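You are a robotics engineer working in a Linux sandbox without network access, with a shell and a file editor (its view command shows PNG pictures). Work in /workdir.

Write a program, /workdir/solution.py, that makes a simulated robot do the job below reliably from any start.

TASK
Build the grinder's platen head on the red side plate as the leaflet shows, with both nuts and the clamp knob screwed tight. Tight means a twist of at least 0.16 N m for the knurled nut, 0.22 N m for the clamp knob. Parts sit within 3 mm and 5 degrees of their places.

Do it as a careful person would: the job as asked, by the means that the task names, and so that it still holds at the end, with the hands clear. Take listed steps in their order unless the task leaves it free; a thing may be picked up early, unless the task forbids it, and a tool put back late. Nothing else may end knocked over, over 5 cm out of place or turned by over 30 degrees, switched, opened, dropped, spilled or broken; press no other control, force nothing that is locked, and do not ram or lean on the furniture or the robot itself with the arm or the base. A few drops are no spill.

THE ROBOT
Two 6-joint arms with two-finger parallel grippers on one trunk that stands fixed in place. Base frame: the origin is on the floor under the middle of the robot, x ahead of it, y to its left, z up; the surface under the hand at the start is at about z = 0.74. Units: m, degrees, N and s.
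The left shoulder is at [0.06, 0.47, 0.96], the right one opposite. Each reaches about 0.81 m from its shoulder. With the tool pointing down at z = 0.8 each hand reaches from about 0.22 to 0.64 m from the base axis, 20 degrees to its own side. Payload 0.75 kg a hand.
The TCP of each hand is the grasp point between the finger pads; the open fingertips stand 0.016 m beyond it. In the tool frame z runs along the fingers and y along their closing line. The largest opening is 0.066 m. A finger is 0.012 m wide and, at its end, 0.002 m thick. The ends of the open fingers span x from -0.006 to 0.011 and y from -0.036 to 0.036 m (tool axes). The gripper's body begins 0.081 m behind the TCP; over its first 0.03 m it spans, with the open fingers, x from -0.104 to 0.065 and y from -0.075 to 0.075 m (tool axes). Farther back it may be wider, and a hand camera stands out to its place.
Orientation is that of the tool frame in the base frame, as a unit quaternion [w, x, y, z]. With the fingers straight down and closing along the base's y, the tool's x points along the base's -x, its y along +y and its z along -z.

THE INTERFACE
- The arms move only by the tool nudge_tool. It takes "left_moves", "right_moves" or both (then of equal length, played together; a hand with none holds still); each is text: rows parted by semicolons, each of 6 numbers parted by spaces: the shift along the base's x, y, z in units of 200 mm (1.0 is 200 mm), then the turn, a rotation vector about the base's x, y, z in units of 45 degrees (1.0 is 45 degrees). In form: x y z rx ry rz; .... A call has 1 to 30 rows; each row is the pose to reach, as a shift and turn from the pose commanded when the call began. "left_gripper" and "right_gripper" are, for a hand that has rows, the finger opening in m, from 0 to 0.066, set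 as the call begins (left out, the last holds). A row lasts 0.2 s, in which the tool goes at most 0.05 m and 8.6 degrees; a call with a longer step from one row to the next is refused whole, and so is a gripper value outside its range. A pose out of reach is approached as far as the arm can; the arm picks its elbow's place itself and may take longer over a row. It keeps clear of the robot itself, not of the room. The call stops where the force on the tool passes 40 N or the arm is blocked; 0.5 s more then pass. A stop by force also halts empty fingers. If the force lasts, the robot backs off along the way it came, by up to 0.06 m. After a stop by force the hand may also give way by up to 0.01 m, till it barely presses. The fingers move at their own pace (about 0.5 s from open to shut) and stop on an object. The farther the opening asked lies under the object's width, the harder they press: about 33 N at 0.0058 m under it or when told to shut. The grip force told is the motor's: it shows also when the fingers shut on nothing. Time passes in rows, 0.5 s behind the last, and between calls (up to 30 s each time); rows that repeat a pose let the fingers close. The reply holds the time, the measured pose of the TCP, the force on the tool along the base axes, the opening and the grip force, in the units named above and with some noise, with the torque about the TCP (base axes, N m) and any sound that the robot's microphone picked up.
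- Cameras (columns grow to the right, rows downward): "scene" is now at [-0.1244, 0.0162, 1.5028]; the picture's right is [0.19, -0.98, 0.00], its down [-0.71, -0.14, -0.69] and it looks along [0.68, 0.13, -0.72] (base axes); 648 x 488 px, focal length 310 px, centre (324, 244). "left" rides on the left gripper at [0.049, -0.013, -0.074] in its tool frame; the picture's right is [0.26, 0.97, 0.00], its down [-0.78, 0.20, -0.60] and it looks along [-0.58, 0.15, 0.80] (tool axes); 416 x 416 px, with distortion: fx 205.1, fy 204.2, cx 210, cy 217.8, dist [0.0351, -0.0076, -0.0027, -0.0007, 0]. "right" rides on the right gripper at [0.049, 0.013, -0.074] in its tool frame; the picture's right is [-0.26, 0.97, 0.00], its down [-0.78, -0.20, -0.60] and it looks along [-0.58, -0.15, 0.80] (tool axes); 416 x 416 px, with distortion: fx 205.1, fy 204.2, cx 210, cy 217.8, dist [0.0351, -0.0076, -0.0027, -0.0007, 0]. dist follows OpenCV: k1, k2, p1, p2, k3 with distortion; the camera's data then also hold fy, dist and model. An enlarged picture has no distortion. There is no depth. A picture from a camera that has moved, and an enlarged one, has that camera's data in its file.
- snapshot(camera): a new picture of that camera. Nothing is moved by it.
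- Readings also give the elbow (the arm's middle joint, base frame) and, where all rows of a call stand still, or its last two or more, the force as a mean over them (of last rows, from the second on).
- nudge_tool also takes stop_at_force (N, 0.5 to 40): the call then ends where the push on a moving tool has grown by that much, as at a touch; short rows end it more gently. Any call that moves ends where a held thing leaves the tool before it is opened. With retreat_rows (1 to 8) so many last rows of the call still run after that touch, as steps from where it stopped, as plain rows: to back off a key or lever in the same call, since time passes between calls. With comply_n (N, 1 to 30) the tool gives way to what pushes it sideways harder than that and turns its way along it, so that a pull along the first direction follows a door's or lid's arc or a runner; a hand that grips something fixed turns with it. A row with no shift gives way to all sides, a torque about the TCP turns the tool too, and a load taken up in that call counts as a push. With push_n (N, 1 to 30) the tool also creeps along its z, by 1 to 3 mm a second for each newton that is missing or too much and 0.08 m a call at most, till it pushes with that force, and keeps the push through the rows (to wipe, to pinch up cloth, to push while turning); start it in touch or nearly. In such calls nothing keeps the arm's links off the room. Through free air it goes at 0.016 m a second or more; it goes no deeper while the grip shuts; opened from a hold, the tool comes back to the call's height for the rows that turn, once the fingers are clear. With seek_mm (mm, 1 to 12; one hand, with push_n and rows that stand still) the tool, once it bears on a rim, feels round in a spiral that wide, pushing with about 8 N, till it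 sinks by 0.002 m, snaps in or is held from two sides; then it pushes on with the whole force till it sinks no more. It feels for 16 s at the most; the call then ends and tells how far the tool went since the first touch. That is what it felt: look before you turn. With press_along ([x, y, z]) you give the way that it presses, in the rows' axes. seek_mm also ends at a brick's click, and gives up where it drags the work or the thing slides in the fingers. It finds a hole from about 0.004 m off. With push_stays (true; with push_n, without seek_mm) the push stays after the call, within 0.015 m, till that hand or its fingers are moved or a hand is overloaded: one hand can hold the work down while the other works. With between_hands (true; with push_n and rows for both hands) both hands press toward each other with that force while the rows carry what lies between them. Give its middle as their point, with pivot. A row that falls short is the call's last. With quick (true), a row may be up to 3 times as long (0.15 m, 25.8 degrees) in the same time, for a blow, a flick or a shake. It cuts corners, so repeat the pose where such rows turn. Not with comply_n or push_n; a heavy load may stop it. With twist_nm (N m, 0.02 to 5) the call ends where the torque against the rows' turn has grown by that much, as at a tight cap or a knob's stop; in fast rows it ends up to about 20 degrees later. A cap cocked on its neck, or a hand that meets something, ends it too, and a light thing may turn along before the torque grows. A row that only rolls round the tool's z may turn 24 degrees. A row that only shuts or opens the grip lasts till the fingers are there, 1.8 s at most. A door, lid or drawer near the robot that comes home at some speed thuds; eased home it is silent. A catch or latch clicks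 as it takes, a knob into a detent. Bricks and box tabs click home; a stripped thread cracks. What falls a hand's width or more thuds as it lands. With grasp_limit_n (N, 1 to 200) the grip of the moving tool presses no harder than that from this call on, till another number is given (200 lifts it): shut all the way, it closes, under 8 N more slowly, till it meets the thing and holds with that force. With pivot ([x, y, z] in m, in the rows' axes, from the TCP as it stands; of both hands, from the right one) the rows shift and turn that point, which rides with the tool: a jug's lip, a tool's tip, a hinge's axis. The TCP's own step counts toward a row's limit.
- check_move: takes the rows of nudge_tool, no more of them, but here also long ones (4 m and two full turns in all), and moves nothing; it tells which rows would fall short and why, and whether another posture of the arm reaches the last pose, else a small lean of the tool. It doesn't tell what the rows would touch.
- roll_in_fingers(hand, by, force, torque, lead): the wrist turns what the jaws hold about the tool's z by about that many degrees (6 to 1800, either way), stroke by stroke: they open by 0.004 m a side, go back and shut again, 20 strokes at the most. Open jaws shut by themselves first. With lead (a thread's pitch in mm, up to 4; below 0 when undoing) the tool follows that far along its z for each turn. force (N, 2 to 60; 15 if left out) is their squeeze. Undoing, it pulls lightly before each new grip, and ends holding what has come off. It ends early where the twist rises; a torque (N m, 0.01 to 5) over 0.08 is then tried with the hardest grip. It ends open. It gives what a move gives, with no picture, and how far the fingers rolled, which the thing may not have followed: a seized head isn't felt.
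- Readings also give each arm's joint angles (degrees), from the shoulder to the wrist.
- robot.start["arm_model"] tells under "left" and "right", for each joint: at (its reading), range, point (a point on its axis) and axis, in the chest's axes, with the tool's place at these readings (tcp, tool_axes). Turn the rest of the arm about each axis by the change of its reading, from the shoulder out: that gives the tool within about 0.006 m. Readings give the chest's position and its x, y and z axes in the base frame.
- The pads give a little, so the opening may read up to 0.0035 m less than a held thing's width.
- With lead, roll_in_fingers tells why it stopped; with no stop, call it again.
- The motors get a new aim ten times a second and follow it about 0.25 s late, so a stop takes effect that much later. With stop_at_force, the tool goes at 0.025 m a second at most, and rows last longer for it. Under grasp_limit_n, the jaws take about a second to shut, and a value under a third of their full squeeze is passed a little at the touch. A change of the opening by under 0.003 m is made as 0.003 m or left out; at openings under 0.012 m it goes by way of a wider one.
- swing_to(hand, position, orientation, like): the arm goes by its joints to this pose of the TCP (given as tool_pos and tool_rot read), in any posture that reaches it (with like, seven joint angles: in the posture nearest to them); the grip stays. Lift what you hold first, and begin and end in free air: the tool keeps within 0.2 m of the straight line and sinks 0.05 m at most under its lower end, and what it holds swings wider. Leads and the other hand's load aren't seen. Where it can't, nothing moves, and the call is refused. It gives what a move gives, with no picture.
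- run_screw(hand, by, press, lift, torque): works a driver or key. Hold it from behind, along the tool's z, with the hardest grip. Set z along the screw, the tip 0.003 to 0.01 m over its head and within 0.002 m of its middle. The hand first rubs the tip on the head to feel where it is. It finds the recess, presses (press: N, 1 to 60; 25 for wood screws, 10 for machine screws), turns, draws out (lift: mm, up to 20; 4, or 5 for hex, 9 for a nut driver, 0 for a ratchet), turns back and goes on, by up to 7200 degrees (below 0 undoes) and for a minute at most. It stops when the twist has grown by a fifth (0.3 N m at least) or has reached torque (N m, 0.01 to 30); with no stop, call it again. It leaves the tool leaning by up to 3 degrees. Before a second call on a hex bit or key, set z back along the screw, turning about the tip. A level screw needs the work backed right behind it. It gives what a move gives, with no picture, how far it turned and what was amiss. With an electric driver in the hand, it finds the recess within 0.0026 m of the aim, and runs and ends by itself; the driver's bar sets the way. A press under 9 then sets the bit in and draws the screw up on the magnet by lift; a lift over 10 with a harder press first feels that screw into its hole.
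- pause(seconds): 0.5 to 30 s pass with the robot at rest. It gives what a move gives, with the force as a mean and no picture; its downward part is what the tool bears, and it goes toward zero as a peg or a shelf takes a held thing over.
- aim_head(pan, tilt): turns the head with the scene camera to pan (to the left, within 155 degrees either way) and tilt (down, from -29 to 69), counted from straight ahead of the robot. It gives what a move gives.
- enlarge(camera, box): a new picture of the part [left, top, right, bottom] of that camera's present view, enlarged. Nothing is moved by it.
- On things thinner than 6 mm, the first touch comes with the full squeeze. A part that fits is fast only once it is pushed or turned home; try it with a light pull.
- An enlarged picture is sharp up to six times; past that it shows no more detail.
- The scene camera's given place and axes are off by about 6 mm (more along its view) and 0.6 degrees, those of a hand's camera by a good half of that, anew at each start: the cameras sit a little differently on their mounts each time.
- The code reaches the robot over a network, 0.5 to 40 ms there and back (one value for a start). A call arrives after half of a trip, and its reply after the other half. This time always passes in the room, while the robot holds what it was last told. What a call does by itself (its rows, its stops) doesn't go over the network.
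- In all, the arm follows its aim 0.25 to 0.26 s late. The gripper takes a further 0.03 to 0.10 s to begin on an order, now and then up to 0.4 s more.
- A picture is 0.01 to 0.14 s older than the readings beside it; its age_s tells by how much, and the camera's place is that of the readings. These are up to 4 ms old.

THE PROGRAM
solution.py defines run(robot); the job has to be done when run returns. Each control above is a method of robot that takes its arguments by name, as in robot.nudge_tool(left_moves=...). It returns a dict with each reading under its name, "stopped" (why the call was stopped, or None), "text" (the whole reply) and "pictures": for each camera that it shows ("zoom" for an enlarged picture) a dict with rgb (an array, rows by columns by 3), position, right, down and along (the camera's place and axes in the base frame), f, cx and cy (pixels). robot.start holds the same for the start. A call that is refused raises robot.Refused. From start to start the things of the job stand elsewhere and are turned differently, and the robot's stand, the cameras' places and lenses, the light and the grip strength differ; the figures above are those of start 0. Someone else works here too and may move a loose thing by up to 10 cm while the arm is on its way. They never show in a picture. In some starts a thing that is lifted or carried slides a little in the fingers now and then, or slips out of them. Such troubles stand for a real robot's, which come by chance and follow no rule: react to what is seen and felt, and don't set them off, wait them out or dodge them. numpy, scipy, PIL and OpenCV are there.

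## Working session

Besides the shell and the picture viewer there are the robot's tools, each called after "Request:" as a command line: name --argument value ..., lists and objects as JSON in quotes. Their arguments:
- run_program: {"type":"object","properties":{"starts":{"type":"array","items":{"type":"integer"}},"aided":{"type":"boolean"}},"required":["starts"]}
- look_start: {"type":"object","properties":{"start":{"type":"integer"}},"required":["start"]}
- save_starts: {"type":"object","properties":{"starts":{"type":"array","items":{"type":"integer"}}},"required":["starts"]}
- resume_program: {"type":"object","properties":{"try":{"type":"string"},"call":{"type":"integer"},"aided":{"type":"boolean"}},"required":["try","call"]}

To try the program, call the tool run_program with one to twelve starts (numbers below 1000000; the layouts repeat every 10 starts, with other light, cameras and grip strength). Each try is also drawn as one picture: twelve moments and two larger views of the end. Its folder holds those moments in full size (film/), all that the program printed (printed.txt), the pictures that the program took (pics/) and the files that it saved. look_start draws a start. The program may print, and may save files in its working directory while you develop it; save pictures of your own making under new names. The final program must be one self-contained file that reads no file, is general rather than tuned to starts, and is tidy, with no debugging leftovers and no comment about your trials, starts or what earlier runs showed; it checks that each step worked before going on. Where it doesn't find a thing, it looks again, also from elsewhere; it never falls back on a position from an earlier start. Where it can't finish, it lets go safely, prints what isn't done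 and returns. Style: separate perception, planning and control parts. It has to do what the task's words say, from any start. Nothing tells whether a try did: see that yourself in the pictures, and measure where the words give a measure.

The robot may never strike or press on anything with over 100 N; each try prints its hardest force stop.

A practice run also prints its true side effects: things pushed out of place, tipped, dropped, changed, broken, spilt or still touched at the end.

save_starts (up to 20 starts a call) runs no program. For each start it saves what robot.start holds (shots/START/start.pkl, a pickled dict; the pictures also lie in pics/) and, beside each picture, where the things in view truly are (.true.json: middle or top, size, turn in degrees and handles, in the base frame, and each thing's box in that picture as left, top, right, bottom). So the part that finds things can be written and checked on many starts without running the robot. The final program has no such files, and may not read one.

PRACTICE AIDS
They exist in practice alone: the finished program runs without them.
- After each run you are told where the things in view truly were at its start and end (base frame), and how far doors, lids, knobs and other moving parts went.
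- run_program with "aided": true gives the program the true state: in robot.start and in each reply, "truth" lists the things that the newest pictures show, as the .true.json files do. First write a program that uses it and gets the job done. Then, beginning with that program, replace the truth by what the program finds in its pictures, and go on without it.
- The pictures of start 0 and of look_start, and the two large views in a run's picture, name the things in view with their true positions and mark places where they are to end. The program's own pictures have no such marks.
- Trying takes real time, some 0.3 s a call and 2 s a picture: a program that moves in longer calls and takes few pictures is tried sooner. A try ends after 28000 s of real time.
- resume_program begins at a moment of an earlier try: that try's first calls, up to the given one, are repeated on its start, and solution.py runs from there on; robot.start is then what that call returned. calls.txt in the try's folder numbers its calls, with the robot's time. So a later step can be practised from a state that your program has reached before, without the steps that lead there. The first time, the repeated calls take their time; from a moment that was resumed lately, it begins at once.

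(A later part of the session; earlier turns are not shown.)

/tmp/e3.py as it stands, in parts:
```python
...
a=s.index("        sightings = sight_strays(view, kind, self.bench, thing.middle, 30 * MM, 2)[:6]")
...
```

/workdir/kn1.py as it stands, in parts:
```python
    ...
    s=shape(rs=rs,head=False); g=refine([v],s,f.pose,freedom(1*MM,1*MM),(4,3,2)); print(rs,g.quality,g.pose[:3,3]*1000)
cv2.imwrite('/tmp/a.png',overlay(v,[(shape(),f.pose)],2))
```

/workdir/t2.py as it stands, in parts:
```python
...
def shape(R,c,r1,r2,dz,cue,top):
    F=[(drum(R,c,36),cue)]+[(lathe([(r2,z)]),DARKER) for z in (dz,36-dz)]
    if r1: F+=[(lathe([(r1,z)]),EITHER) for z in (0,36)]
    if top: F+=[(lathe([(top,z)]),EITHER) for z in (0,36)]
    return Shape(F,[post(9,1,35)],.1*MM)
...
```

Request:
run_program --starts '[720,721,722,723,724,725,726,727,728,729,730,731]' --aided false

```text
start 720: the program ran to its end; ended at 2451 s after 1359 calls; force stops 0; side effects: none; picture: runs/039_start720/film.png
truly, at the start (base frame, m): short spacer middle [0.409, 0.233, 0.763], turned -96.0 degrees; sealed bearing middle [0.422, 0.357, 0.762], turned -96.0 degrees; distance sleeve middle [0.452, -0.095, 0.775], turned -93.0 degrees; rubber tyred wheel middle [0.382, -0.292, 0.764], turned -77.0 degrees; sealed bearing middle [0.484, 0.35, 0.762], turned -96.0 degrees; thrust washer middle [0.546, 0.344, 0.759], turned -96.0 degrees; short spacer middle [0.471, 0.227, 0.763], turned -96.0 degrees; sealed bearing middle [0.416, 0.295, 0.762], turned -96.0 degrees; distance sleeve middle [0.449, -0.157, 0.775], turned -93.0 degrees; blue idler wheel middle [0.639, -0.301, 0.764], turned -71.0 degrees; sealed bearing middle [0.478, 0.289, 0.762], turned -96.0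 degrees; thrust washer middle [0.539, 0.282, 0.759], turned -96.0 degrees; flat platen middle [0.652, -0.174, 0.772], turned -96.0 degrees; knurled nut middle [0.391, -0.092, 0.764], turned -93.0 degrees; knurled nut middle [0.387, -0.154, 0.764], turned -93.0 degrees; clamp knob middle [0.533, 0.22, 0.795], turned -96.0 degrees
truly, at the end (base frame, m): short spacer middle [0.49, -0.09, 0.802], turned 167.0 degrees; sealed bearing middle [0.49, -0.09, 0.813], turned 177.0 degrees; rubber tyred wheel middle [0.49, 0.09, 0.836], turned -51.0 degrees; thrust washer middle [0.49, 0.09, 0.867], turned -126.0 degrees; short spacer middle [0.49, 0.09, 0.802], turned -108.0 degrees; blue idler wheel middle [0.49, -0.09, 0.836], turned -89.0 degrees; sealed bearing middle [0.49, 0.09, 0.813], turned -119.0 degrees; thrust washer middle [0.49, -0.09, 0.867], turned -133.0 degrees; flat platen middle [0.493, 0.0, 0.828], turned -91.0 degrees; knurled nut middle [0.49, 0.09, 0.877], turned -25.0 degrees; knurled nut middle [0.49, -0.09, 0.877], turned -50.0 degrees; clamp knob middle [0.504, 0.0, 0.842], turned -126.0 degrees; bearing board middle [0.477, 0.289, 0.755], turned -96.0 degrees
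Trouble: the black wheel is not held properly.
The nut is at its stop, with a twist of 0.34 N m.
The nut is at its stop, with a twist of 0.40 N m.
The clamp knob is at its stop, with a twist of 0.52 N m.
The platen head is built.

start 721: the program ran to its end; ended at 2176 s after 1229 calls; force stops 0; side effects: none; picture: runs/039_start721/film.png
truly, at the start (base frame, m): short spacer middle [0.37, 0.104, 0.763], turned -67.0 degrees; sealed bearing middle [0.32, 0.218, 0.762], turned -67.0 degrees; distance sleeve middle [0.518, -0.158, 0.775], turned -110.0 degrees; rubber tyred wheel middle [0.498, -0.313, 0.764], turned -117.0 degrees; sealed bearing middle [0.377, 0.243, 0.762], turned -67.0 degrees; thrust washer middle [0.434, 0.267, 0.759], turned -67.0 degrees; short spacer middle [0.427, 0.129, 0.763], turned -67.0 degrees; sealed bearing middle [0.345, 0.161, 0.762], turned -67.0 degrees; distance sleeve middle [0.497, -0.216, 0.775], turned -110.0 degrees; blue idler wheel middle [0.606, -0.333, 0.764], turned -127.0 degrees; sealed bearing middle [0.402, 0.186, 0.762], turned -67.0 degrees; thrust washer middle [0.459, 0.21, 0.759], turned -67.0 degrees; flat platen middle [0.657, -0.168, 0.772], turned -86.0 degrees; knurled nut middle [0.46, -0.136, 0.764], turned -110.0 degrees; knurled nut middle [0.439, -0.195, 0.764], turned -110.0 degrees; clamp knob middle [0.484, 0.154, 0.795], turned -67.0 degrees
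truly, at the end (base frame, m): short spacer middle [0.49, 0.09, 0.802], turned -58.0 degrees; sealed bearing middle [0.49, -0.09, 0.859], turned -126.0 degrees; rubber tyred wheel middle [0.49, 0.089, 0.836], turned -27.0 degrees; sealed bearing middle [0.49, 0.09, 0.859], turned -60.0 degrees; thrust washer middle [0.49, 0.09, 0.867], turned -79.0 degrees; short spacer middle [0.49, -0.09, 0.802], turned -67.0 degrees; sealed bearing middle [0.49, -0.09, 0.813], turned -97.0 degrees; blue idler wheel middle [0.49, -0.09, 0.836], turned -148.0 degrees; sealed bearing middle [0.49, 0.09, 0.813], turned -61.0 degrees; thrust washer middle [0.49, -0.09, 0.867], turned -135.0 degrees; flat platen middle [0.493, 0.001, 0.828], turned -91.0 degrees; knurled nut middle [0.49, -0.09, 0.877], turned -60.0 degrees; knurled nut middle [0.49, 0.09, 0.877], turned 20.0 degrees; clamp knob middle [0.504, 0.0, 0.842], turned -86.0 degrees
The nut is at its stop, with a twist of 0.25 N m.
The nut is at its stop, with a twist of 0.29 N m.
Trouble: the platen is not seated.
The clamp knob is at its stop, with a twist of 0.45 N m.
The platen head is built.

start 722: the program ran to its end; ended at 2355 s after 1273 calls; force stops 0; side effects: none; picture: runs/039_start722/film.png
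truly, at the start (base frame, m): short spacer middle [0.483, 0.184, 0.763], turned -98.0 degrees; sealed bearing middle [0.499, 0.306, 0.762], turned -98.0 degrees; distance sleeve middle [0.438, -0.114, 0.775], turned -58.0 degrees; rubber tyred wheel middle [0.499, -0.318, 0.764], turned -96.0 degrees; sealed bearing middle [0.561, 0.298, 0.762], turned -98.0 degrees; thrust washer middle [0.622, 0.29, 0.759], turned -98.0 degrees; short spacer middle [0.544, 0.175, 0.763], turned -98.0 degrees; sealed bearing middle [0.491, 0.245, 0.762], turned -98.0 degrees; distance sleeve middle [0.471, -0.167, 0.775], turned -58.0 degrees; blue idler wheel middle [0.611, -0.374, 0.764], turned -60.0 degrees; sealed bearing middle [0.553, 0.237, 0.762], turned -98.0 degrees; thrust washer middle [0.614, 0.228, 0.759], turned -98.0 degrees; flat platen middle [0.616, -0.199, 0.772], turned -87.0 degrees; knurled nut middle [0.385, -0.147, 0.764], turned -58.0 degrees; knurled nut middle [0.418, -0.2, 0.764], turned -58.0 degrees; clamp knob middle [0.606, 0.167, 0.795], turned -98.0 degrees
truly, at the end (base frame, m): short spacer middle [0.49, 0.09, 0.802], turned -108.0 degrees; distance sleeve middle [0.49, 0.09, 0.836], turned -57.0 degrees; rubber tyred wheel middle [0.491, 0.089, 0.836], turned -26.0 degrees; sealed bearing middle [0.49, -0.09, 0.859], turned -149.0 degrees; thrust washer middle [0.49, -0.09, 0.867], turned -167.0 degrees; short spacer middle [0.49, -0.09, 0.802], turned 115.0 degrees; sealed bearing middle [0.49, -0.09, 0.813], turned 179.0 degrees; blue idler wheel middle [0.49, -0.09, 0.836], turned -78.0 degrees; sealed bearing middle [0.49, 0.09, 0.859], turned -79.0 degrees; thrust washer middle [0.49, 0.09, 0.867], turned -79.0 degrees; flat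 platen middle [0.494, 0.0, 0.828], turned -90.0 degrees; knurled nut middle [0.49, 0.09, 0.877], turned 22.0 degrees; knurled nut middle [0.49, -0.09, 0.877], turned -57.0 degrees; clamp knob middle [0.504, 0.0, 0.842], turned -114.0 degrees
The nut is at its stop, with a twist of 0.38 N m.
Trouble: the right hand was stopped: stopped in row 6 (right hand): the held thing left the tool; the commanded pose is now the measured one.
Trouble: the nut is not held properly.
The nut is at its stop, with a twist of 0.33 N m.
The clamp knob is at its stop, with a twist of 0.74 N m.
The platen head is built.

start 723: the program ran to its end; ended at 2169 s after 1190 calls; force stops 0; side effects: none; picture: runs/039_start723/film.png
truly, at the start (base frame, m): short spacer middle [0.437, 0.353, 0.763], turned -126.0 degrees; sealed bearing middle [0.51, 0.454, 0.762], turned -126.0 degrees; distance sleeve middle [0.532, -0.072, 0.775], turned -118.0 degrees; rubber tyred wheel middle [0.414, -0.253, 0.764], turned -57.0 degrees; sealed bearing middle [0.56, 0.418, 0.762], turned -126.0 degrees; thrust washer middle [0.61, 0.381, 0.759], turned -126.0 degrees; short spacer middle [0.487, 0.317, 0.763], turned -126.0 degrees; sealed bearing middle [0.474, 0.404, 0.762], turned -126.0 degrees; distance sleeve middle [0.504, -0.127, 0.775], turned -118.0 degrees; blue idler wheel middle [0.658, -0.241, 0.764], turned -77.0 degrees; sealed bearing middle [0.524, 0.367, 0.762], turned -126.0 degrees; thrust washer middle [0.574, 0.331, 0.759], turned -126.0 degrees; flat platen middle [0.628, -0.129, 0.772], turned -97.0 degrees; knurled nut middle [0.478, -0.043, 0.764], turned -118.0 degrees; knurled nut middle [0.449, -0.098, 0.764], turned -118.0 degrees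; clamp knob middle [0.538, 0.281, 0.795], turned -126.0 degrees
truly, at the end (base frame, m): short spacer middle [0.49, 0.01, 0.802], turned 180.0 degrees; rubber tyred wheel middle [0.49, 0.19, 0.836], turned 11.0 degrees; sealed bearing middle [0.49, 0.01, 0.859], turned 175.0 degrees; thrust washer middle [0.49, 0.19, 0.867], turned -100.0 degrees; short spacer middle [0.49, 0.19, 0.802], turned -138.0 degrees; sealed bearing middle [0.49, 0.19, 0.813], turned -148.0 degrees; distance sleeve middle [0.49, 0.19, 0.836], turned -120.0 degrees; blue idler wheel middle [0.49, 0.01, 0.836], turned -28.0 degrees; sealed bearing middle [0.49, 0.01, 0.813], turned 180.0 degrees; thrust washer middle [0.49, 0.01, 0.867], turned -111.0 degrees; flat platen middle [0.494, 0.099, 0.828], turned -90.0 degrees; knurled nut middle [0.49, 0.01, 0.877], turned -89.0 degrees; knurled nut middle [0.49, 0.19, 0.877], turned -60.0 degrees; clamp knob middle [0.504, 0.1, 0.842], turned -126.0 degrees; bearing board middle [0.523, 0.368, 0.755], turned -126.0 degrees
Trouble: the bearing is not seated.
Trouble: the bearing is not held properly.
The nut is at its stop, with a twist of 0.32 N m.
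The nut is at its stop, with a twist of 0.28 N m.
The clamp knob is at its stop, with a twist of 0.53 N m.
The platen head is built.

start 724: the program ran to its end; ended at 2048 s after 1182 calls; force stops 0; side effects: none; picture: runs/039_start724/film.png
truly, at the start (base frame, m): short spacer middle [0.374, 0.353, 0.763], turned -119.0 degrees; sealed bearing middle [0.434, 0.462, 0.762], turned -119.0 degrees; distance sleeve middle [0.476, -0.078, 0.775], turned -107.0 degrees; rubber tyred wheel middle [0.613, -0.274, 0.764], turned -116.0 degrees; sealed bearing middle [0.488, 0.432, 0.762], turned -119.0 degrees; thrust washer middle [0.542, 0.402, 0.759], turned -119.0 degrees; short spacer middle [0.428, 0.323, 0.763], turned -119.0 degrees; sealed bearing middle [0.404, 0.408, 0.762], turned -119.0 degrees; distance sleeve middle [0.458, -0.137, 0.775], turned -107.0 degrees; blue idler wheel middle [0.575, -0.178, 0.764], turned -100.0 degrees; sealed bearing middle [0.458, 0.378, 0.762], turned -119.0 degrees; thrust washer middle [0.512, 0.348, 0.759], turned -119.0 degrees; flat platen middle [0.679, -0.15, 0.772], turned -111.0 degrees; knurled nut middle [0.417, -0.059, 0.764], turned -107.0 degrees; knurled nut middle [0.399, -0.118, 0.764], turned -107.0 degrees; clamp knob middle [0.482, 0.293, 0.795], turned -119.0 degrees
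truly, at the end (base frame, m): short spacer middle [0.49, 0.19, 0.802], turned -131.0 degrees; sealed bearing middle [0.49, 0.19, 0.813], turned -150.0 degrees; distance sleeve middle [0.49, 0.19, 0.836], turned -138.0 degrees; rubber tyred wheel middle [0.49, 0.19, 0.836], turned -57.0 degrees; sealed bearing middle [0.49, 0.01, 0.813], turned -147.0 degrees; thrust washer middle [0.49, 0.01, 0.867], turned -150.0 degrees; short spacer middle [0.49, 0.01, 0.802], turned -117.0 degrees; sealed bearing middle [0.49, 0.19, 0.859], turned -140.0 degrees; distance sleeve middle [0.49, 0.01, 0.836], turned -110.0 degrees; blue idler wheel middle [0.491, 0.01, 0.836], turned -57.0 degrees; sealed bearing middle [0.49, 0.01, 0.859], turned -132.0 degrees; thrust washer middle [0.49, 0.19, 0.867], turned -170.0 degrees; flat platen middle [0.494, 0.099, 0.828], turned -90.0 degrees; knurled nut middle [0.49, 0.19, 0.877], turned -38.0 degrees; knurled nut middle [0.49, 0.01, 0.877], turned -51.0 degrees; clamp knob middle [0.504, 0.1, 0.842], turned -117.0 degrees
The nut is at its stop, with a twist of 0.30 N m.
The nut is at its stop, with a twist of 0.28 N m.
The clamp knob is at its stop, with a twist of 0.54 N m.
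The platen head is built.

start 725: the program ran to its end; ended at 2263 s after 1256 calls; force stops 0; side effects: none; picture: runs/039_start725/film.png
truly, at the start (base frame, m): short spacer middle [0.473, 0.218, 0.763], turned -73.0 degrees; sealed bearing middle [0.437, 0.336, 0.762], turned -73.0 degrees; distance sleeve middle [0.576, -0.195, 0.775], turned -120.0 degrees; rubber tyred wheel middle [0.342, -0.33, 0.764], turned -124.0 degrees; sealed bearing middle [0.496, 0.354, 0.762], turned -73.0 degrees; thrust washer middle [0.556, 0.373, 0.759], turned -73.0 degrees; short spacer middle [0.533, 0.236, 0.763], turned -73.0 degrees; sealed bearing middle [0.455, 0.277, 0.762], turned -73.0 degrees; distance sleeve middle [0.545, -0.248, 0.775], turned -120.0 degrees; blue idler wheel middle [0.562, -0.344, 0.764], turned -59.0 degrees; sealed bearing middle [0.514, 0.295, 0.762], turned -73.0 degrees; thrust washer middle [0.574, 0.313, 0.759], turned -73.0 degrees; flat platen middle [0.706, -0.24, 0.772], turned -79.0 degrees; knurled nut middle [0.522, -0.164, 0.764], turned -120.0 degrees; knurled nut middle [0.491, -0.217, 0.764], turned -120.0 degrees; clamp knob middle [0.592, 0.254, 0.795], turned -73.0 degrees
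truly, at the end (base frame, m): short spacer middle [0.49, 0.09, 0.802], turned -86.0 degrees; sealed bearing middle [0.49, 0.09, 0.813], turned -98.0 degrees; rubber tyred wheel middle [0.49, 0.09, 0.836], turned -45.0 degrees; sealed bearing middle [0.49, -0.09, 0.859], turned -169.0 degrees; thrust washer middle [0.49, 0.09, 0.867], turned -65.0 degrees; short spacer middle [0.49, -0.09, 0.802], turned 178.0 degrees; sealed bearing middle [0.49, -0.09, 0.813], turned -152.0 degrees; blue idler wheel middle [0.49, -0.09, 0.836], turned -77.0 degrees; sealed bearing middle [0.49, 0.09, 0.859], turned -94.0 degrees; thrust washer middle [0.49, -0.09, 0.867], turned -84.0 degrees; flat platen middle [0.493, 0.0, 0.828], turned -90.0 degrees; knurled nut middle [0.49, -0.09, 0.877], turned -88.0 degrees; knurled nut middle [0.49, 0.09, 0.877], turned 10.0 degrees; clamp knob middle [0.504, 0.0, 0.842], turned -87.0 degrees
The nut is at its stop, with a twist of 0.30 N m.
The nut is at its stop, with a twist of 0.36 N m.
The clamp knob is at its stop, with a twist of 0.61 N m.
The platen head is built.

start 726: the program ran to its end; ended at 2057 s after 1189 calls; force stops 0; side effects: none; picture: runs/039_start726/film.png
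truly, at the start (base frame, m): short spacer middle [0.459, 0.346, 0.763], turned -118.0 degrees; sealed bearing middle [0.516, 0.456, 0.762], turned -118.0 degrees; distance sleeve middle [0.47, -0.067, 0.775], turned -105.0 degrees; rubber tyred wheel middle [0.518, -0.302, 0.764], turned -92.0 degrees; sealed bearing middle [0.571, 0.427, 0.762], turned -118.0 degrees; thrust washer middle [0.626, 0.398, 0.759], turned -118.0 degrees; short spacer middle [0.514, 0.317, 0.763], turned -118.0 degrees; sealed bearing middle [0.488, 0.401, 0.762], turned -118.0 degrees; distance sleeve middle [0.454, -0.127, 0.775], turned -105.0 degrees; blue idler wheel middle [0.626, -0.263, 0.764], turned -109.0 degrees; sealed bearing middle [0.543, 0.372, 0.762], turned -118.0 degrees; thrust washer middle [0.598, 0.343, 0.759], turned -118.0 degrees; flat platen middle [0.613, -0.08, 0.772], turned -87.0 degrees; knurled nut middle [0.41, -0.051, 0.764], turned -105.0 degrees; knurled nut middle [0.394, -0.111, 0.764], turned -105.0 degrees; clamp knob middle [0.569, 0.288, 0.795], turned -118.0 degrees
truly, at the end (base frame, m): short spacer middle [0.49, 0.19, 0.802], turned -131.0 degrees; sealed bearing middle [0.49, 0.19, 0.859], turned -152.0 degrees; distance sleeve middle [0.49, 0.19, 0.836], turned -94.0 degrees; rubber tyred wheel middle [0.49, 0.19, 0.836], turned -34.0 degrees; sealed bearing middle [0.49, 0.01, 0.859], turned 166.0 degrees; thrust washer middle [0.49, 0.19, 0.867], turned -93.0 degrees; short spacer middle [0.49, 0.01, 0.802], turned -175.0 degrees; sealed bearing middle [0.49, 0.19, 0.813], turned -139.0 degrees; distance sleeve middle [0.49, 0.01, 0.836], turned -107.0 degrees; blue idler wheel middle [0.49, 0.01, 0.836], turned -60.0 degrees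; sealed bearing middle [0.49, 0.01, 0.813], turned -175.0 degrees; thrust washer middle [0.49, 0.01, 0.867], turned -116.0 degrees; flat platen middle [0.493, 0.099, 0.828], turned -89.0 degrees; knurled nut middle [0.49, 0.19, 0.877], turned -38.0 degrees; knurled nut middle [0.49, 0.01, 0.877], turned -51.0 degrees; clamp knob middle [0.504, 0.1, 0.842], turned -135.0 degrees
The nut is at its stop, with a twist of 0.30 N m.
The nut is at its stop, with a twist of 0.30 N m.
The clamp knob is at its stop, with a twist of 0.59 N m.
The platen head is built.

start 727: the program ran to its end; ended at 2091 s after 1160 calls; force stops 0; side effects: none; picture: runs/039_start727/film.png
truly, at the start (base frame, m): short spacer middle [0.399, 0.28, 0.763], turned -74.0 degrees; sealed bearing middle [0.365, 0.4, 0.762], turned -74.0 degrees; distance sleeve middle [0.494, -0.029, 0.775], turned -71.0 degrees; rubber tyred wheel middle [0.476, -0.215, 0.764], turned -102.0 degrees; sealed bearing middle [0.424, 0.417, 0.762], turned -74.0 degrees; thrust washer middle [0.484, 0.434, 0.759], turned -74.0 degrees; short spacer middle [0.459, 0.298, 0.763], turned -74.0 degrees; sealed bearing middle [0.382, 0.34, 0.762], turned -74.0 degrees; distance sleeve middle [0.515, -0.088, 0.775], turned -71.0 degrees; blue idler wheel middle [0.567, -0.211, 0.764], turned -101.0 degrees; sealed bearing middle [0.441, 0.357, 0.762], turned -74.0 degrees; thrust washer middle [0.501, 0.375, 0.759], turned -74.0 degrees; flat platen middle [0.637, -0.076, 0.772], turned -103.0 degrees; knurled nut middle [0.436, -0.05, 0.764], turned -71.0 degrees; knurled nut middle [0.456, -0.108, 0.764], turned -71.0 degrees; clamp knob middle [0.518, 0.315, 0.795], turned -74.0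 degrees
truly, at the end (base frame, m): short spacer middle [0.49, 0.19, 0.802], turned -85.0 degrees; sealed bearing middle [0.49, 0.19, 0.859], turned -93.0 degrees; distance sleeve middle [0.49, 0.01, 0.836], turned -112.0 degrees; rubber tyred wheel middle [0.49, 0.19, 0.836], turned -34.0 degrees; sealed bearing middle [0.49, 0.01, 0.859], turned -77.0 degrees; thrust washer middle [0.49, 0.19, 0.867], turned -106.0 degrees; short spacer middle [0.49, 0.01, 0.802], turned -120.0 degrees; sealed bearing middle [0.49, 0.19, 0.813], turned -85.0 degrees; distance sleeve middle [0.49, 0.19, 0.836], turned 108.0 degrees; blue idler wheel middle [0.49, 0.01, 0.836], turned -71.0 degrees; sealed bearing middle [0.49, 0.01, 0.813], turned -128.0 degrees; thrust washer middle [0.49, 0.01, 0.867], turned -90.0 degrees; flat platen middle [0.493, 0.099, 0.828], turned -90.0 degrees; knurled nut middle [0.49, 0.19, 0.877], turned -10.0 degrees; knurled nut middle [0.49, 0.01, 0.877], turned -2.0 degrees; clamp knob middle [0.504, 0.1, 0.842], turned -74.0 degrees
The nut is at its stop, with a twist of 0.32 N m.
The nut is at its stop, with a twist of 0.28 N m.
Trouble: the platen is not where it was.
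The clamp knob is at its stop, with a twist of 0.59 N m.
The platen head is built.

start 728: the program ran to its end; ended at 2008 s after 1119 calls; force stops 0; side effects: none; picture: runs/039_start728/film.png
truly, at the start (base frame, m): short spacer middle [0.467, 0.255, 0.763], turned -81.0 degrees; sealed bearing middle [0.447, 0.377, 0.762], turned -81.0 degrees; distance sleeve middle [0.469, -0.053, 0.775], turned -79.0 degrees; rubber tyred wheel middle [0.491, -0.253, 0.764], turned -79.0 degrees; sealed bearing middle [0.508, 0.387, 0.762], turned -81.0 degrees; short spacer middle [0.528, 0.264, 0.763], turned -81.0 degrees; sealed bearing middle [0.457, 0.316, 0.762], turned -81.0 degrees; distance sleeve middle [0.481, -0.113, 0.775], turned -79.0 degrees; blue idler wheel middle [0.638, -0.213, 0.764], turned -89.0 degrees; sealed bearing middle [0.518, 0.326, 0.762], turned -81.0 degrees; thrust washer middle [0.579, 0.335, 0.759], turned -81.0 degrees; flat platen middle [0.628, -0.078, 0.772], turned -99.0 degrees; knurled nut middle [0.408, -0.064, 0.764], turned -79.0 degrees; knurled nut middle [0.42, -0.125, 0.764], turned -79.0 degrees; clamp knob middle [0.589, 0.274, 0.795], turned -81.0 degrees; bearing board middle [0.518, 0.326, 0.755], turned -81.0 degrees
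truly, at the end (base frame, m): short spacer middle [0.49, 0.01, 0.802], turned -125.0 degrees; sealed bearing middle [0.49, 0.01, 0.859], turned -102.0 degrees; distance sleeve middle [0.49, 0.19, 0.836], turned -93.0 degrees; rubber tyred wheel middle [0.49, 0.19, 0.836], turned -17.0 degrees; short spacer middle [0.49, 0.19, 0.802], turned -125.0 degrees; sealed bearing middle [0.49, 0.19, 0.859], turned -95.0 degrees; distance sleeve middle [0.49, 0.01, 0.836], turned -71.0 degrees; blue idler wheel middle [0.491, 0.01, 0.836], turned -40.0 degrees; sealed bearing middle [0.49, 0.01, 0.813], turned -89.0 degrees; thrust washer middle [0.49, 0.01, 0.867], turned -95.0 degrees; flat platen middle [0.493, 0.1, 0.828], turned -90.0 degrees; knurled nut middle [0.49, 0.19, 0.877], turned -3.0 degrees; knurled nut middle [0.49, 0.01, 0.877], turned -25.0 degrees; clamp knob middle [0.504, 0.1, 0.842], turned -105.0 degrees; bearing board middle [0.515, 0.326, 0.755], turned -81.0 degrees
The nut is at its stop, with a twist of 0.37 N m.
The nut is at its stop, with a twist of 0.40 N m.
Trouble: the right hand was stopped: stopped in row 6 (right hand): the held thing left the tool; the commanded pose is now the measured one.
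The clamp knob is at its stop, with a twist of 0.73 N m.
The platen head is built.

start 729: the program ran to its end; ended at 2012 s after 1150 calls; force stops 0; side effects: none; picture: runs/039_start729/film.png
truly, at the start (base frame, m): short spacer middle [0.483, 0.274, 0.763], turned -88.0 degrees; sealed bearing middle [0.478, 0.398, 0.762], turned -88.0 degrees; distance sleeve middle [0.49, -0.103, 0.775], turned -120.0 degrees; rubber tyred wheel middle [0.489, -0.298, 0.764], turned -96.0 degrees; sealed bearing middle [0.54, 0.4, 0.762], turned -88.0 degrees; thrust washer middle [0.602, 0.403, 0.759], turned -88.0 degrees; short spacer middle [0.545, 0.276, 0.763], turned -88.0 degrees; sealed bearing middle [0.481, 0.336, 0.762], turned -88.0 degrees; distance sleeve middle [0.459, -0.156, 0.775], turned -120.0 degrees; blue idler wheel middle [0.656, -0.266, 0.764], turned -92.0 degrees; sealed bearing middle [0.542, 0.338, 0.762], turned -88.0 degrees; thrust washer middle [0.604, 0.341, 0.759], turned -88.0 degrees; flat platen middle [0.643, -0.093, 0.772], turned -113.0 degrees; knurled nut middle [0.437, -0.071, 0.764], turned -120.0 degrees; knurled nut middle [0.405, -0.125, 0.764], turned -120.0 degrees; clamp knob middle [0.607, 0.279, 0.795], turned -88.0 degrees
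truly, at the end (base frame, m): short spacer middle [0.49, 0.19, 0.802], turned -90.0 degrees; distance sleeve middle [0.49, 0.19, 0.836], turned -122.0 degrees; rubber tyred wheel middle [0.49, 0.19, 0.836], turned -27.0 degrees; sealed bearing middle [0.49, 0.01, 0.813], turned -133.0 degrees; thrust washer middle [0.49, 0.01, 0.867], turned -134.0 degrees; short spacer middle [0.49, 0.01, 0.802], turned -114.0 degrees; sealed bearing middle [0.49, 0.19, 0.859], turned -99.0 degrees; blue idler wheel middle [0.491, 0.01, 0.836], turned -45.0 degrees; sealed bearing middle [0.49, 0.01, 0.859], turned -132.0 degrees; thrust washer middle [0.49, 0.19, 0.867], turned -59.0 degrees; flat platen middle [0.493, 0.099, 0.828], turned -89.0 degrees; knurled nut middle [0.49, 0.19, 0.877], turned -63.0 degrees; knurled nut middle [0.49, 0.01, 0.877], turned -63.0 degrees; clamp knob middle [0.504, 0.1, 0.842], turned -44.0 degrees
The nut is at its stop, with a twist of 0.33 N m.
The nut is at its stop, with a twist of 0.28 N m.
The clamp knob is at its stop, with a twist of 0.48 N m.
The platen head is built.

start 730: the program ran to its end; ended at 2382 s after 1306 calls; force stops 0; side effects: none; picture: runs/039_start730/film.png
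truly, at the start (base frame, m): short spacer middle [0.409, 0.233, 0.763], turned -96.0 degrees; sealed bearing middle [0.422, 0.357, 0.762], turned -96.0 degrees; distance sleeve middle [0.452, -0.095, 0.775], turned -93.0 degrees; rubber tyred wheel middle [0.382, -0.292, 0.764], turned -77.0 degrees; sealed bearing middle [0.484, 0.35, 0.762], turned -96.0 degrees; short spacer middle [0.471, 0.227, 0.763], turned -96.0 degrees; sealed bearing middle [0.416, 0.295, 0.762], turned -96.0 degrees; distance sleeve middle [0.449, -0.157, 0.775], turned -93.0 degrees; blue idler wheel middle [0.639, -0.301, 0.764], turned -71.0 degrees; sealed bearing middle [0.478, 0.289, 0.762], turned -96.0 degrees; thrust washer middle [0.539, 0.282, 0.759], turned -96.0 degrees; flat platen middle [0.652, -0.174, 0.772], turned -96.0 degrees; knurled nut middle [0.391, -0.092, 0.764], turned -93.0 degrees; knurled nut middle [0.387, -0.154, 0.764], turned -93.0 degrees; clamp knob middle [0.533, 0.22, 0.795], turned -96.0 degrees; sleeve board middle [0.42, -0.125, 0.754], turned -93.0 degrees
truly, at the end (base frame, m): short spacer middle [0.49, -0.09, 0.802], turned 113.0 degrees; sealed bearing middle [0.49, 0.09, 0.813], turned -116.0 degrees; distance sleeve middle [0.49, -0.09, 0.836], turned -54.0 degrees; rubber tyred wheel middle [0.49, 0.09, 0.836], turned -19.0 degrees; sealed bearing middle [0.49, -0.09, 0.859], turned -135.0 degrees; short spacer middle [0.49, 0.09, 0.802], turned -107.0 degrees; sealed bearing middle [0.49, 0.09, 0.859], turned -107.0 degrees; distance sleeve middle [0.49, 0.09, 0.836], turned -14.0 degrees; blue idler wheel middle [0.49, -0.09, 0.836], turned -93.0 degrees; sealed bearing middle [0.49, -0.09, 0.813], turned -136.0 degrees; thrust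 washer middle [0.49, 0.09, 0.867], turned -87.0 degrees; flat platen middle [0.494, 0.0, 0.828], turned -90.0 degrees; knurled nut middle [0.49, 0.09, 0.877], turned -26.0 degrees; knurled nut middle [0.49, -0.09, 0.877], turned -42.0 degrees; clamp knob middle [0.504, 0.0, 0.842], turned -128.0 degrees; bearing board middle [0.477, 0.289, 0.755], turned -96.0 degrees
Trouble: the spacer is not where it was.
The nut is at its stop, with a twist of 0.43 N m.
The nut is at its stop, with a twist of 0.27 N m.
The clamp knob is at its stop, with a twist of 0.74 N m.
The platen head is built.

start 731: the program ran to its end; ended at 2134 s after 1183 calls; force stops 0; side effects: none; picture: runs/039_start731/film.png
truly, at the start (base frame, m): short spacer middle [0.37, 0.104, 0.763], turned -67.0 degrees; sealed bearing middle [0.32, 0.218, 0.762], turned -67.0 degrees; distance sleeve middle [0.518, -0.158, 0.775], turned -110.0 degrees; rubber tyred wheel middle [0.498, -0.313, 0.764], turned -117.0 degrees; sealed bearing middle [0.377, 0.243, 0.762], turned -67.0 degrees; thrust washer middle [0.434, 0.267, 0.759], turned -67.0 degrees; short spacer middle [0.427, 0.129, 0.763], turned -67.0 degrees; sealed bearing middle [0.345, 0.161, 0.762], turned -67.0 degrees; distance sleeve middle [0.497, -0.216, 0.775], turned -110.0 degrees; blue idler wheel middle [0.606, -0.333, 0.764], turned -127.0 degrees; sealed bearing middle [0.402, 0.186, 0.762], turned -67.0 degrees; thrust washer middle [0.459, 0.21, 0.759], turned -67.0 degrees; flat platen middle [0.657, -0.168, 0.772], turned -86.0 degrees; knurled nut middle [0.46, -0.136, 0.764], turned -110.0 degrees; knurled nut middle [0.439, -0.195, 0.764], turned -110.0 degrees; clamp knob middle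 [0.484, 0.154, 0.795], turned -67.0 degrees
truly, at the end (base frame, m): short spacer middle [0.49, 0.09, 0.802], turned -57.0 degrees; sealed bearing middle [0.49, -0.09, 0.859], turned -133.0 degrees; rubber tyred wheel middle [0.49, 0.09, 0.836], turned -31.0 degrees; sealed bearing middle [0.49, 0.09, 0.859], turned -73.0 degrees; thrust washer middle [0.49, 0.09, 0.867], turned -77.0 degrees; short spacer middle [0.49, -0.09, 0.802], turned -104.0 degrees; sealed bearing middle [0.49, -0.09, 0.813], turned -84.0 degrees; blue idler wheel middle [0.491, -0.09, 0.836], turned -144.0 degrees; sealed bearing middle [0.49, 0.09, 0.813], turned -70.0 degrees; thrust washer middle [0.49, -0.09, 0.867], turned -133.0 degrees; flat platen middle [0.493, 0.0, 0.828], turned -90.0 degrees; knurled nut middle [0.49, -0.09, 0.877], turned -57.0 degrees; knurled nut middle [0.49, 0.09, 0.877], turned 21.0 degrees; clamp knob middle [0.504, 0.0, 0.842], turned -45.0 degrees
The nut is at its stop, with a twist of 0.35 N m.
The nut is at its stop, with a twist of 0.29 N m.
The clamp knob is at its stop, with a twist of 0.51 N m.
The platen head is built.
```

```bash
cd /workdir; cmp solution.py final_039.py && cmp solution.py runs/039_start731/solution.py && echo same-as-run; grep -nE "open\(|pickle|truth|DBG|imwrite|imread|import " solution.py; echo; grep -niE "#.*(trial|earlier run|start [0-9]|debug|todo)" solution.py; wc -l solution.py; ls runs/039_start720/film; grep -c "Not done" runs/039_*/printed.txt; python3 - <<'E'
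import cv2, numpy as np, glob
ims=[]
for s in range(720,732):
    im=cv2.imread('runs/039_start%d/film.png'%s)
    h,w=im.shape[:2]
    c=cv2.resize(im[int(h*0.70):int(h*0.90),int(w*0.11):int(w*0.39)],None,fx=1.3,fy=1.3,interpolation=cv2.INTER_CUBIC)
    cv2.putText(c,str(s),(4,16),0,0.6,(0,0,255),2); ims.append(c)
cv2.imwrite('/tmp/a.png',np.vstack([np.hstack(ims[k:k+3]) for k in range(0,12,3)]))
E
```

```text
same-as-run
7:from collections import namedtuple
8:from contextlib import suppress
9:from dataclasses import dataclass, field, replace
10:from functools import lru_cache
11:from itertools import islice
12:from operator import attrgetter, itemgetter
14:import cv2
15:import numpy as np
16:from scipy.spatial import ConvexHull
17:from scipy.spatial.transform import Rotation

2228 solution.py
00_0s.png
01_72s.png
02_129s.png
03_239s.png
04_373s.png
05_574s.png
06_837s.png
07_1037s.png
08_1279s.png
09_1659s.png
10_2041s.png
11_2451s.png
runs/039_start720/printed.txt:0
runs/039_start721/printed.txt:0
runs/039_start722/printed.txt:0
runs/039_start723/printed.txt:0
runs/039_start724/printed.txt:0
runs/039_start725/printed.txt:0
runs/039_start726/printed.txt:0
runs/039_start727/printed.txt:0
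runs/039_start728/printed.txt:0
runs/039_start729/printed.txt:0
runs/039_start730/printed.txt:0
runs/039_start731/printed.txt:0
```

View /workdir/runs/039_start722/film.png

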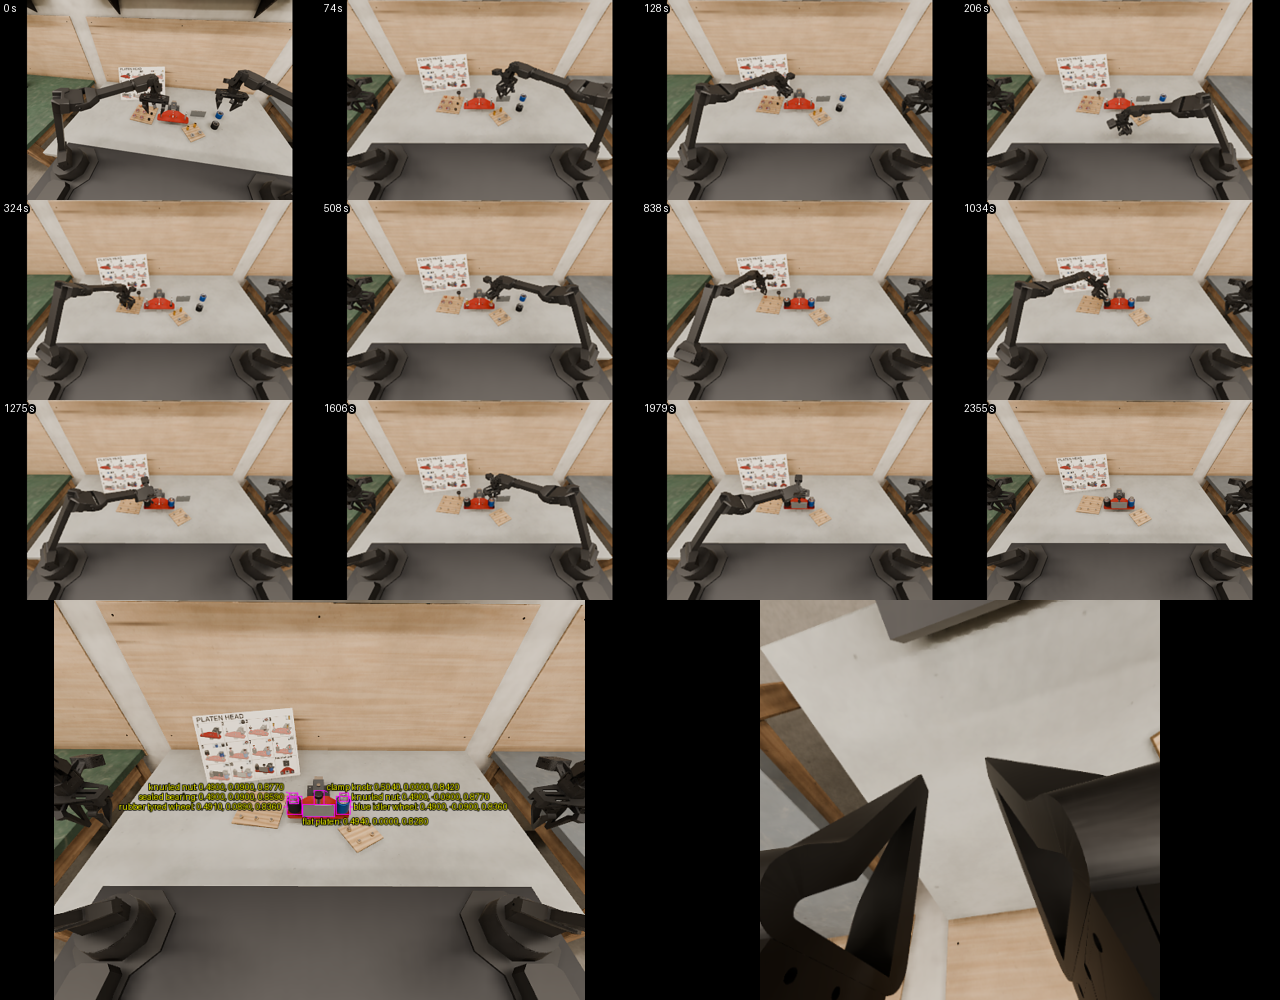

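```bash
cd /workdir && cmp solution.py final_039.py && echo identical && python -m py_compile solution.py && echo compiles && for d in runs/039_start*; do echo "== $d"; cut -c1-170 $d/printed.txt | tail -n 14; done
```

```text
identical
compiles
== runs/039_start720
Trouble: the black wheel is not held properly.
The nut is at its stop, with a twist of 0.34 N m.
The nut is at its stop, with a twist of 0.40 N m.
The clamp knob is at its stop, with a twist of 0.52 N m.
The platen head is built.
== runs/039_start721
The nut is at its stop, with a twist of 0.25 N m.
The nut is at its stop, with a twist of 0.29 N m.
Trouble: the platen is not seated.
The clamp knob is at its stop, with a twist of 0.45 N m.
The platen head is built.
== runs/039_start722
The nut is at its stop, with a twist of 0.38 N m.
Trouble: the right hand was stopped: stopped in row 6 (right hand): the held thing left the tool; the commanded pose is now the measured one.
Trouble: the nut is not held properly.
The nut is at its stop, with a twist of 0.33 N m.
The clamp knob is at its stop, with a twist of 0.74 N m.
The platen head is built.
== runs/039_start723
Trouble: the bearing is not seated.
Trouble: the bearing is not held properly.
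The nut is at its stop, with a twist of 0.32 N m.
The nut is at its stop, with a twist of 0.28 N m.
The clamp knob is at its stop, with a twist of 0.53 N m.
The platen head is built.
== runs/039_start724
The nut is at its stop, with a twist of 0.30 N m.
The nut is at its stop, with a twist of 0.28 N m.
The clamp knob is at its stop, with a twist of 0.54 N m.
The platen head is built.
== runs/039_start725
The nut is at its stop, with a twist of 0.30 N m.
The nut is at its stop, with a twist of 0.36 N m.
The clamp knob is at its stop, with a twist of 0.61 N m.
The platen head is built.
== runs/039_start726
The nut is at its stop, with a twist of 0.30 N m.
The nut is at its stop, with a twist of 0.30 N m.
The clamp knob is at its stop, with a twist of 0.59 N m.
The platen head is built.
== runs/039_start727
The nut is at its stop, with a twist of 0.32 N m.
The nut is at its stop, with a twist of 0.28 N m.
Trouble: the platen is not where it was.
The clamp knob is at its stop, with a twist of 0.59 N m.
The platen head is built.
== runs/039_start728
The nut is at its stop, with a twist of 0.37 N m.
The nut is at its stop, with a twist of 0.40 N m.
Trouble: the right hand was stopped: stopped in row 6 (right hand): the held thing left the tool; the commanded pose is now the measured one.
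The clamp knob is at its stop, with a twist of 0.73 N m.
The platen head is built.
== runs/039_start729
The nut is at its stop, with a twist of 0.33 N m.
The nut is at its stop, with a twist of 0.28 N m.
The clamp knob is at its stop, with a twist of 0.48 N m.
The platen head is built.
== runs/039_start730
Trouble: the spacer is not where it was.
The nut is at its stop, with a twist of 0.43 N m.
The nut is at its stop, with a twist of 0.27 N m.
The clamp knob is at its stop, with a twist of 0.74 N m.
The platen head is built.
== runs/039_start731
The nut is at its stop, with a twist of 0.35 N m.
The nut is at its stop, with a twist of 0.29 N m.
The clamp knob is at its stop, with a twist of 0.51 N m.
The platen head is built.
```

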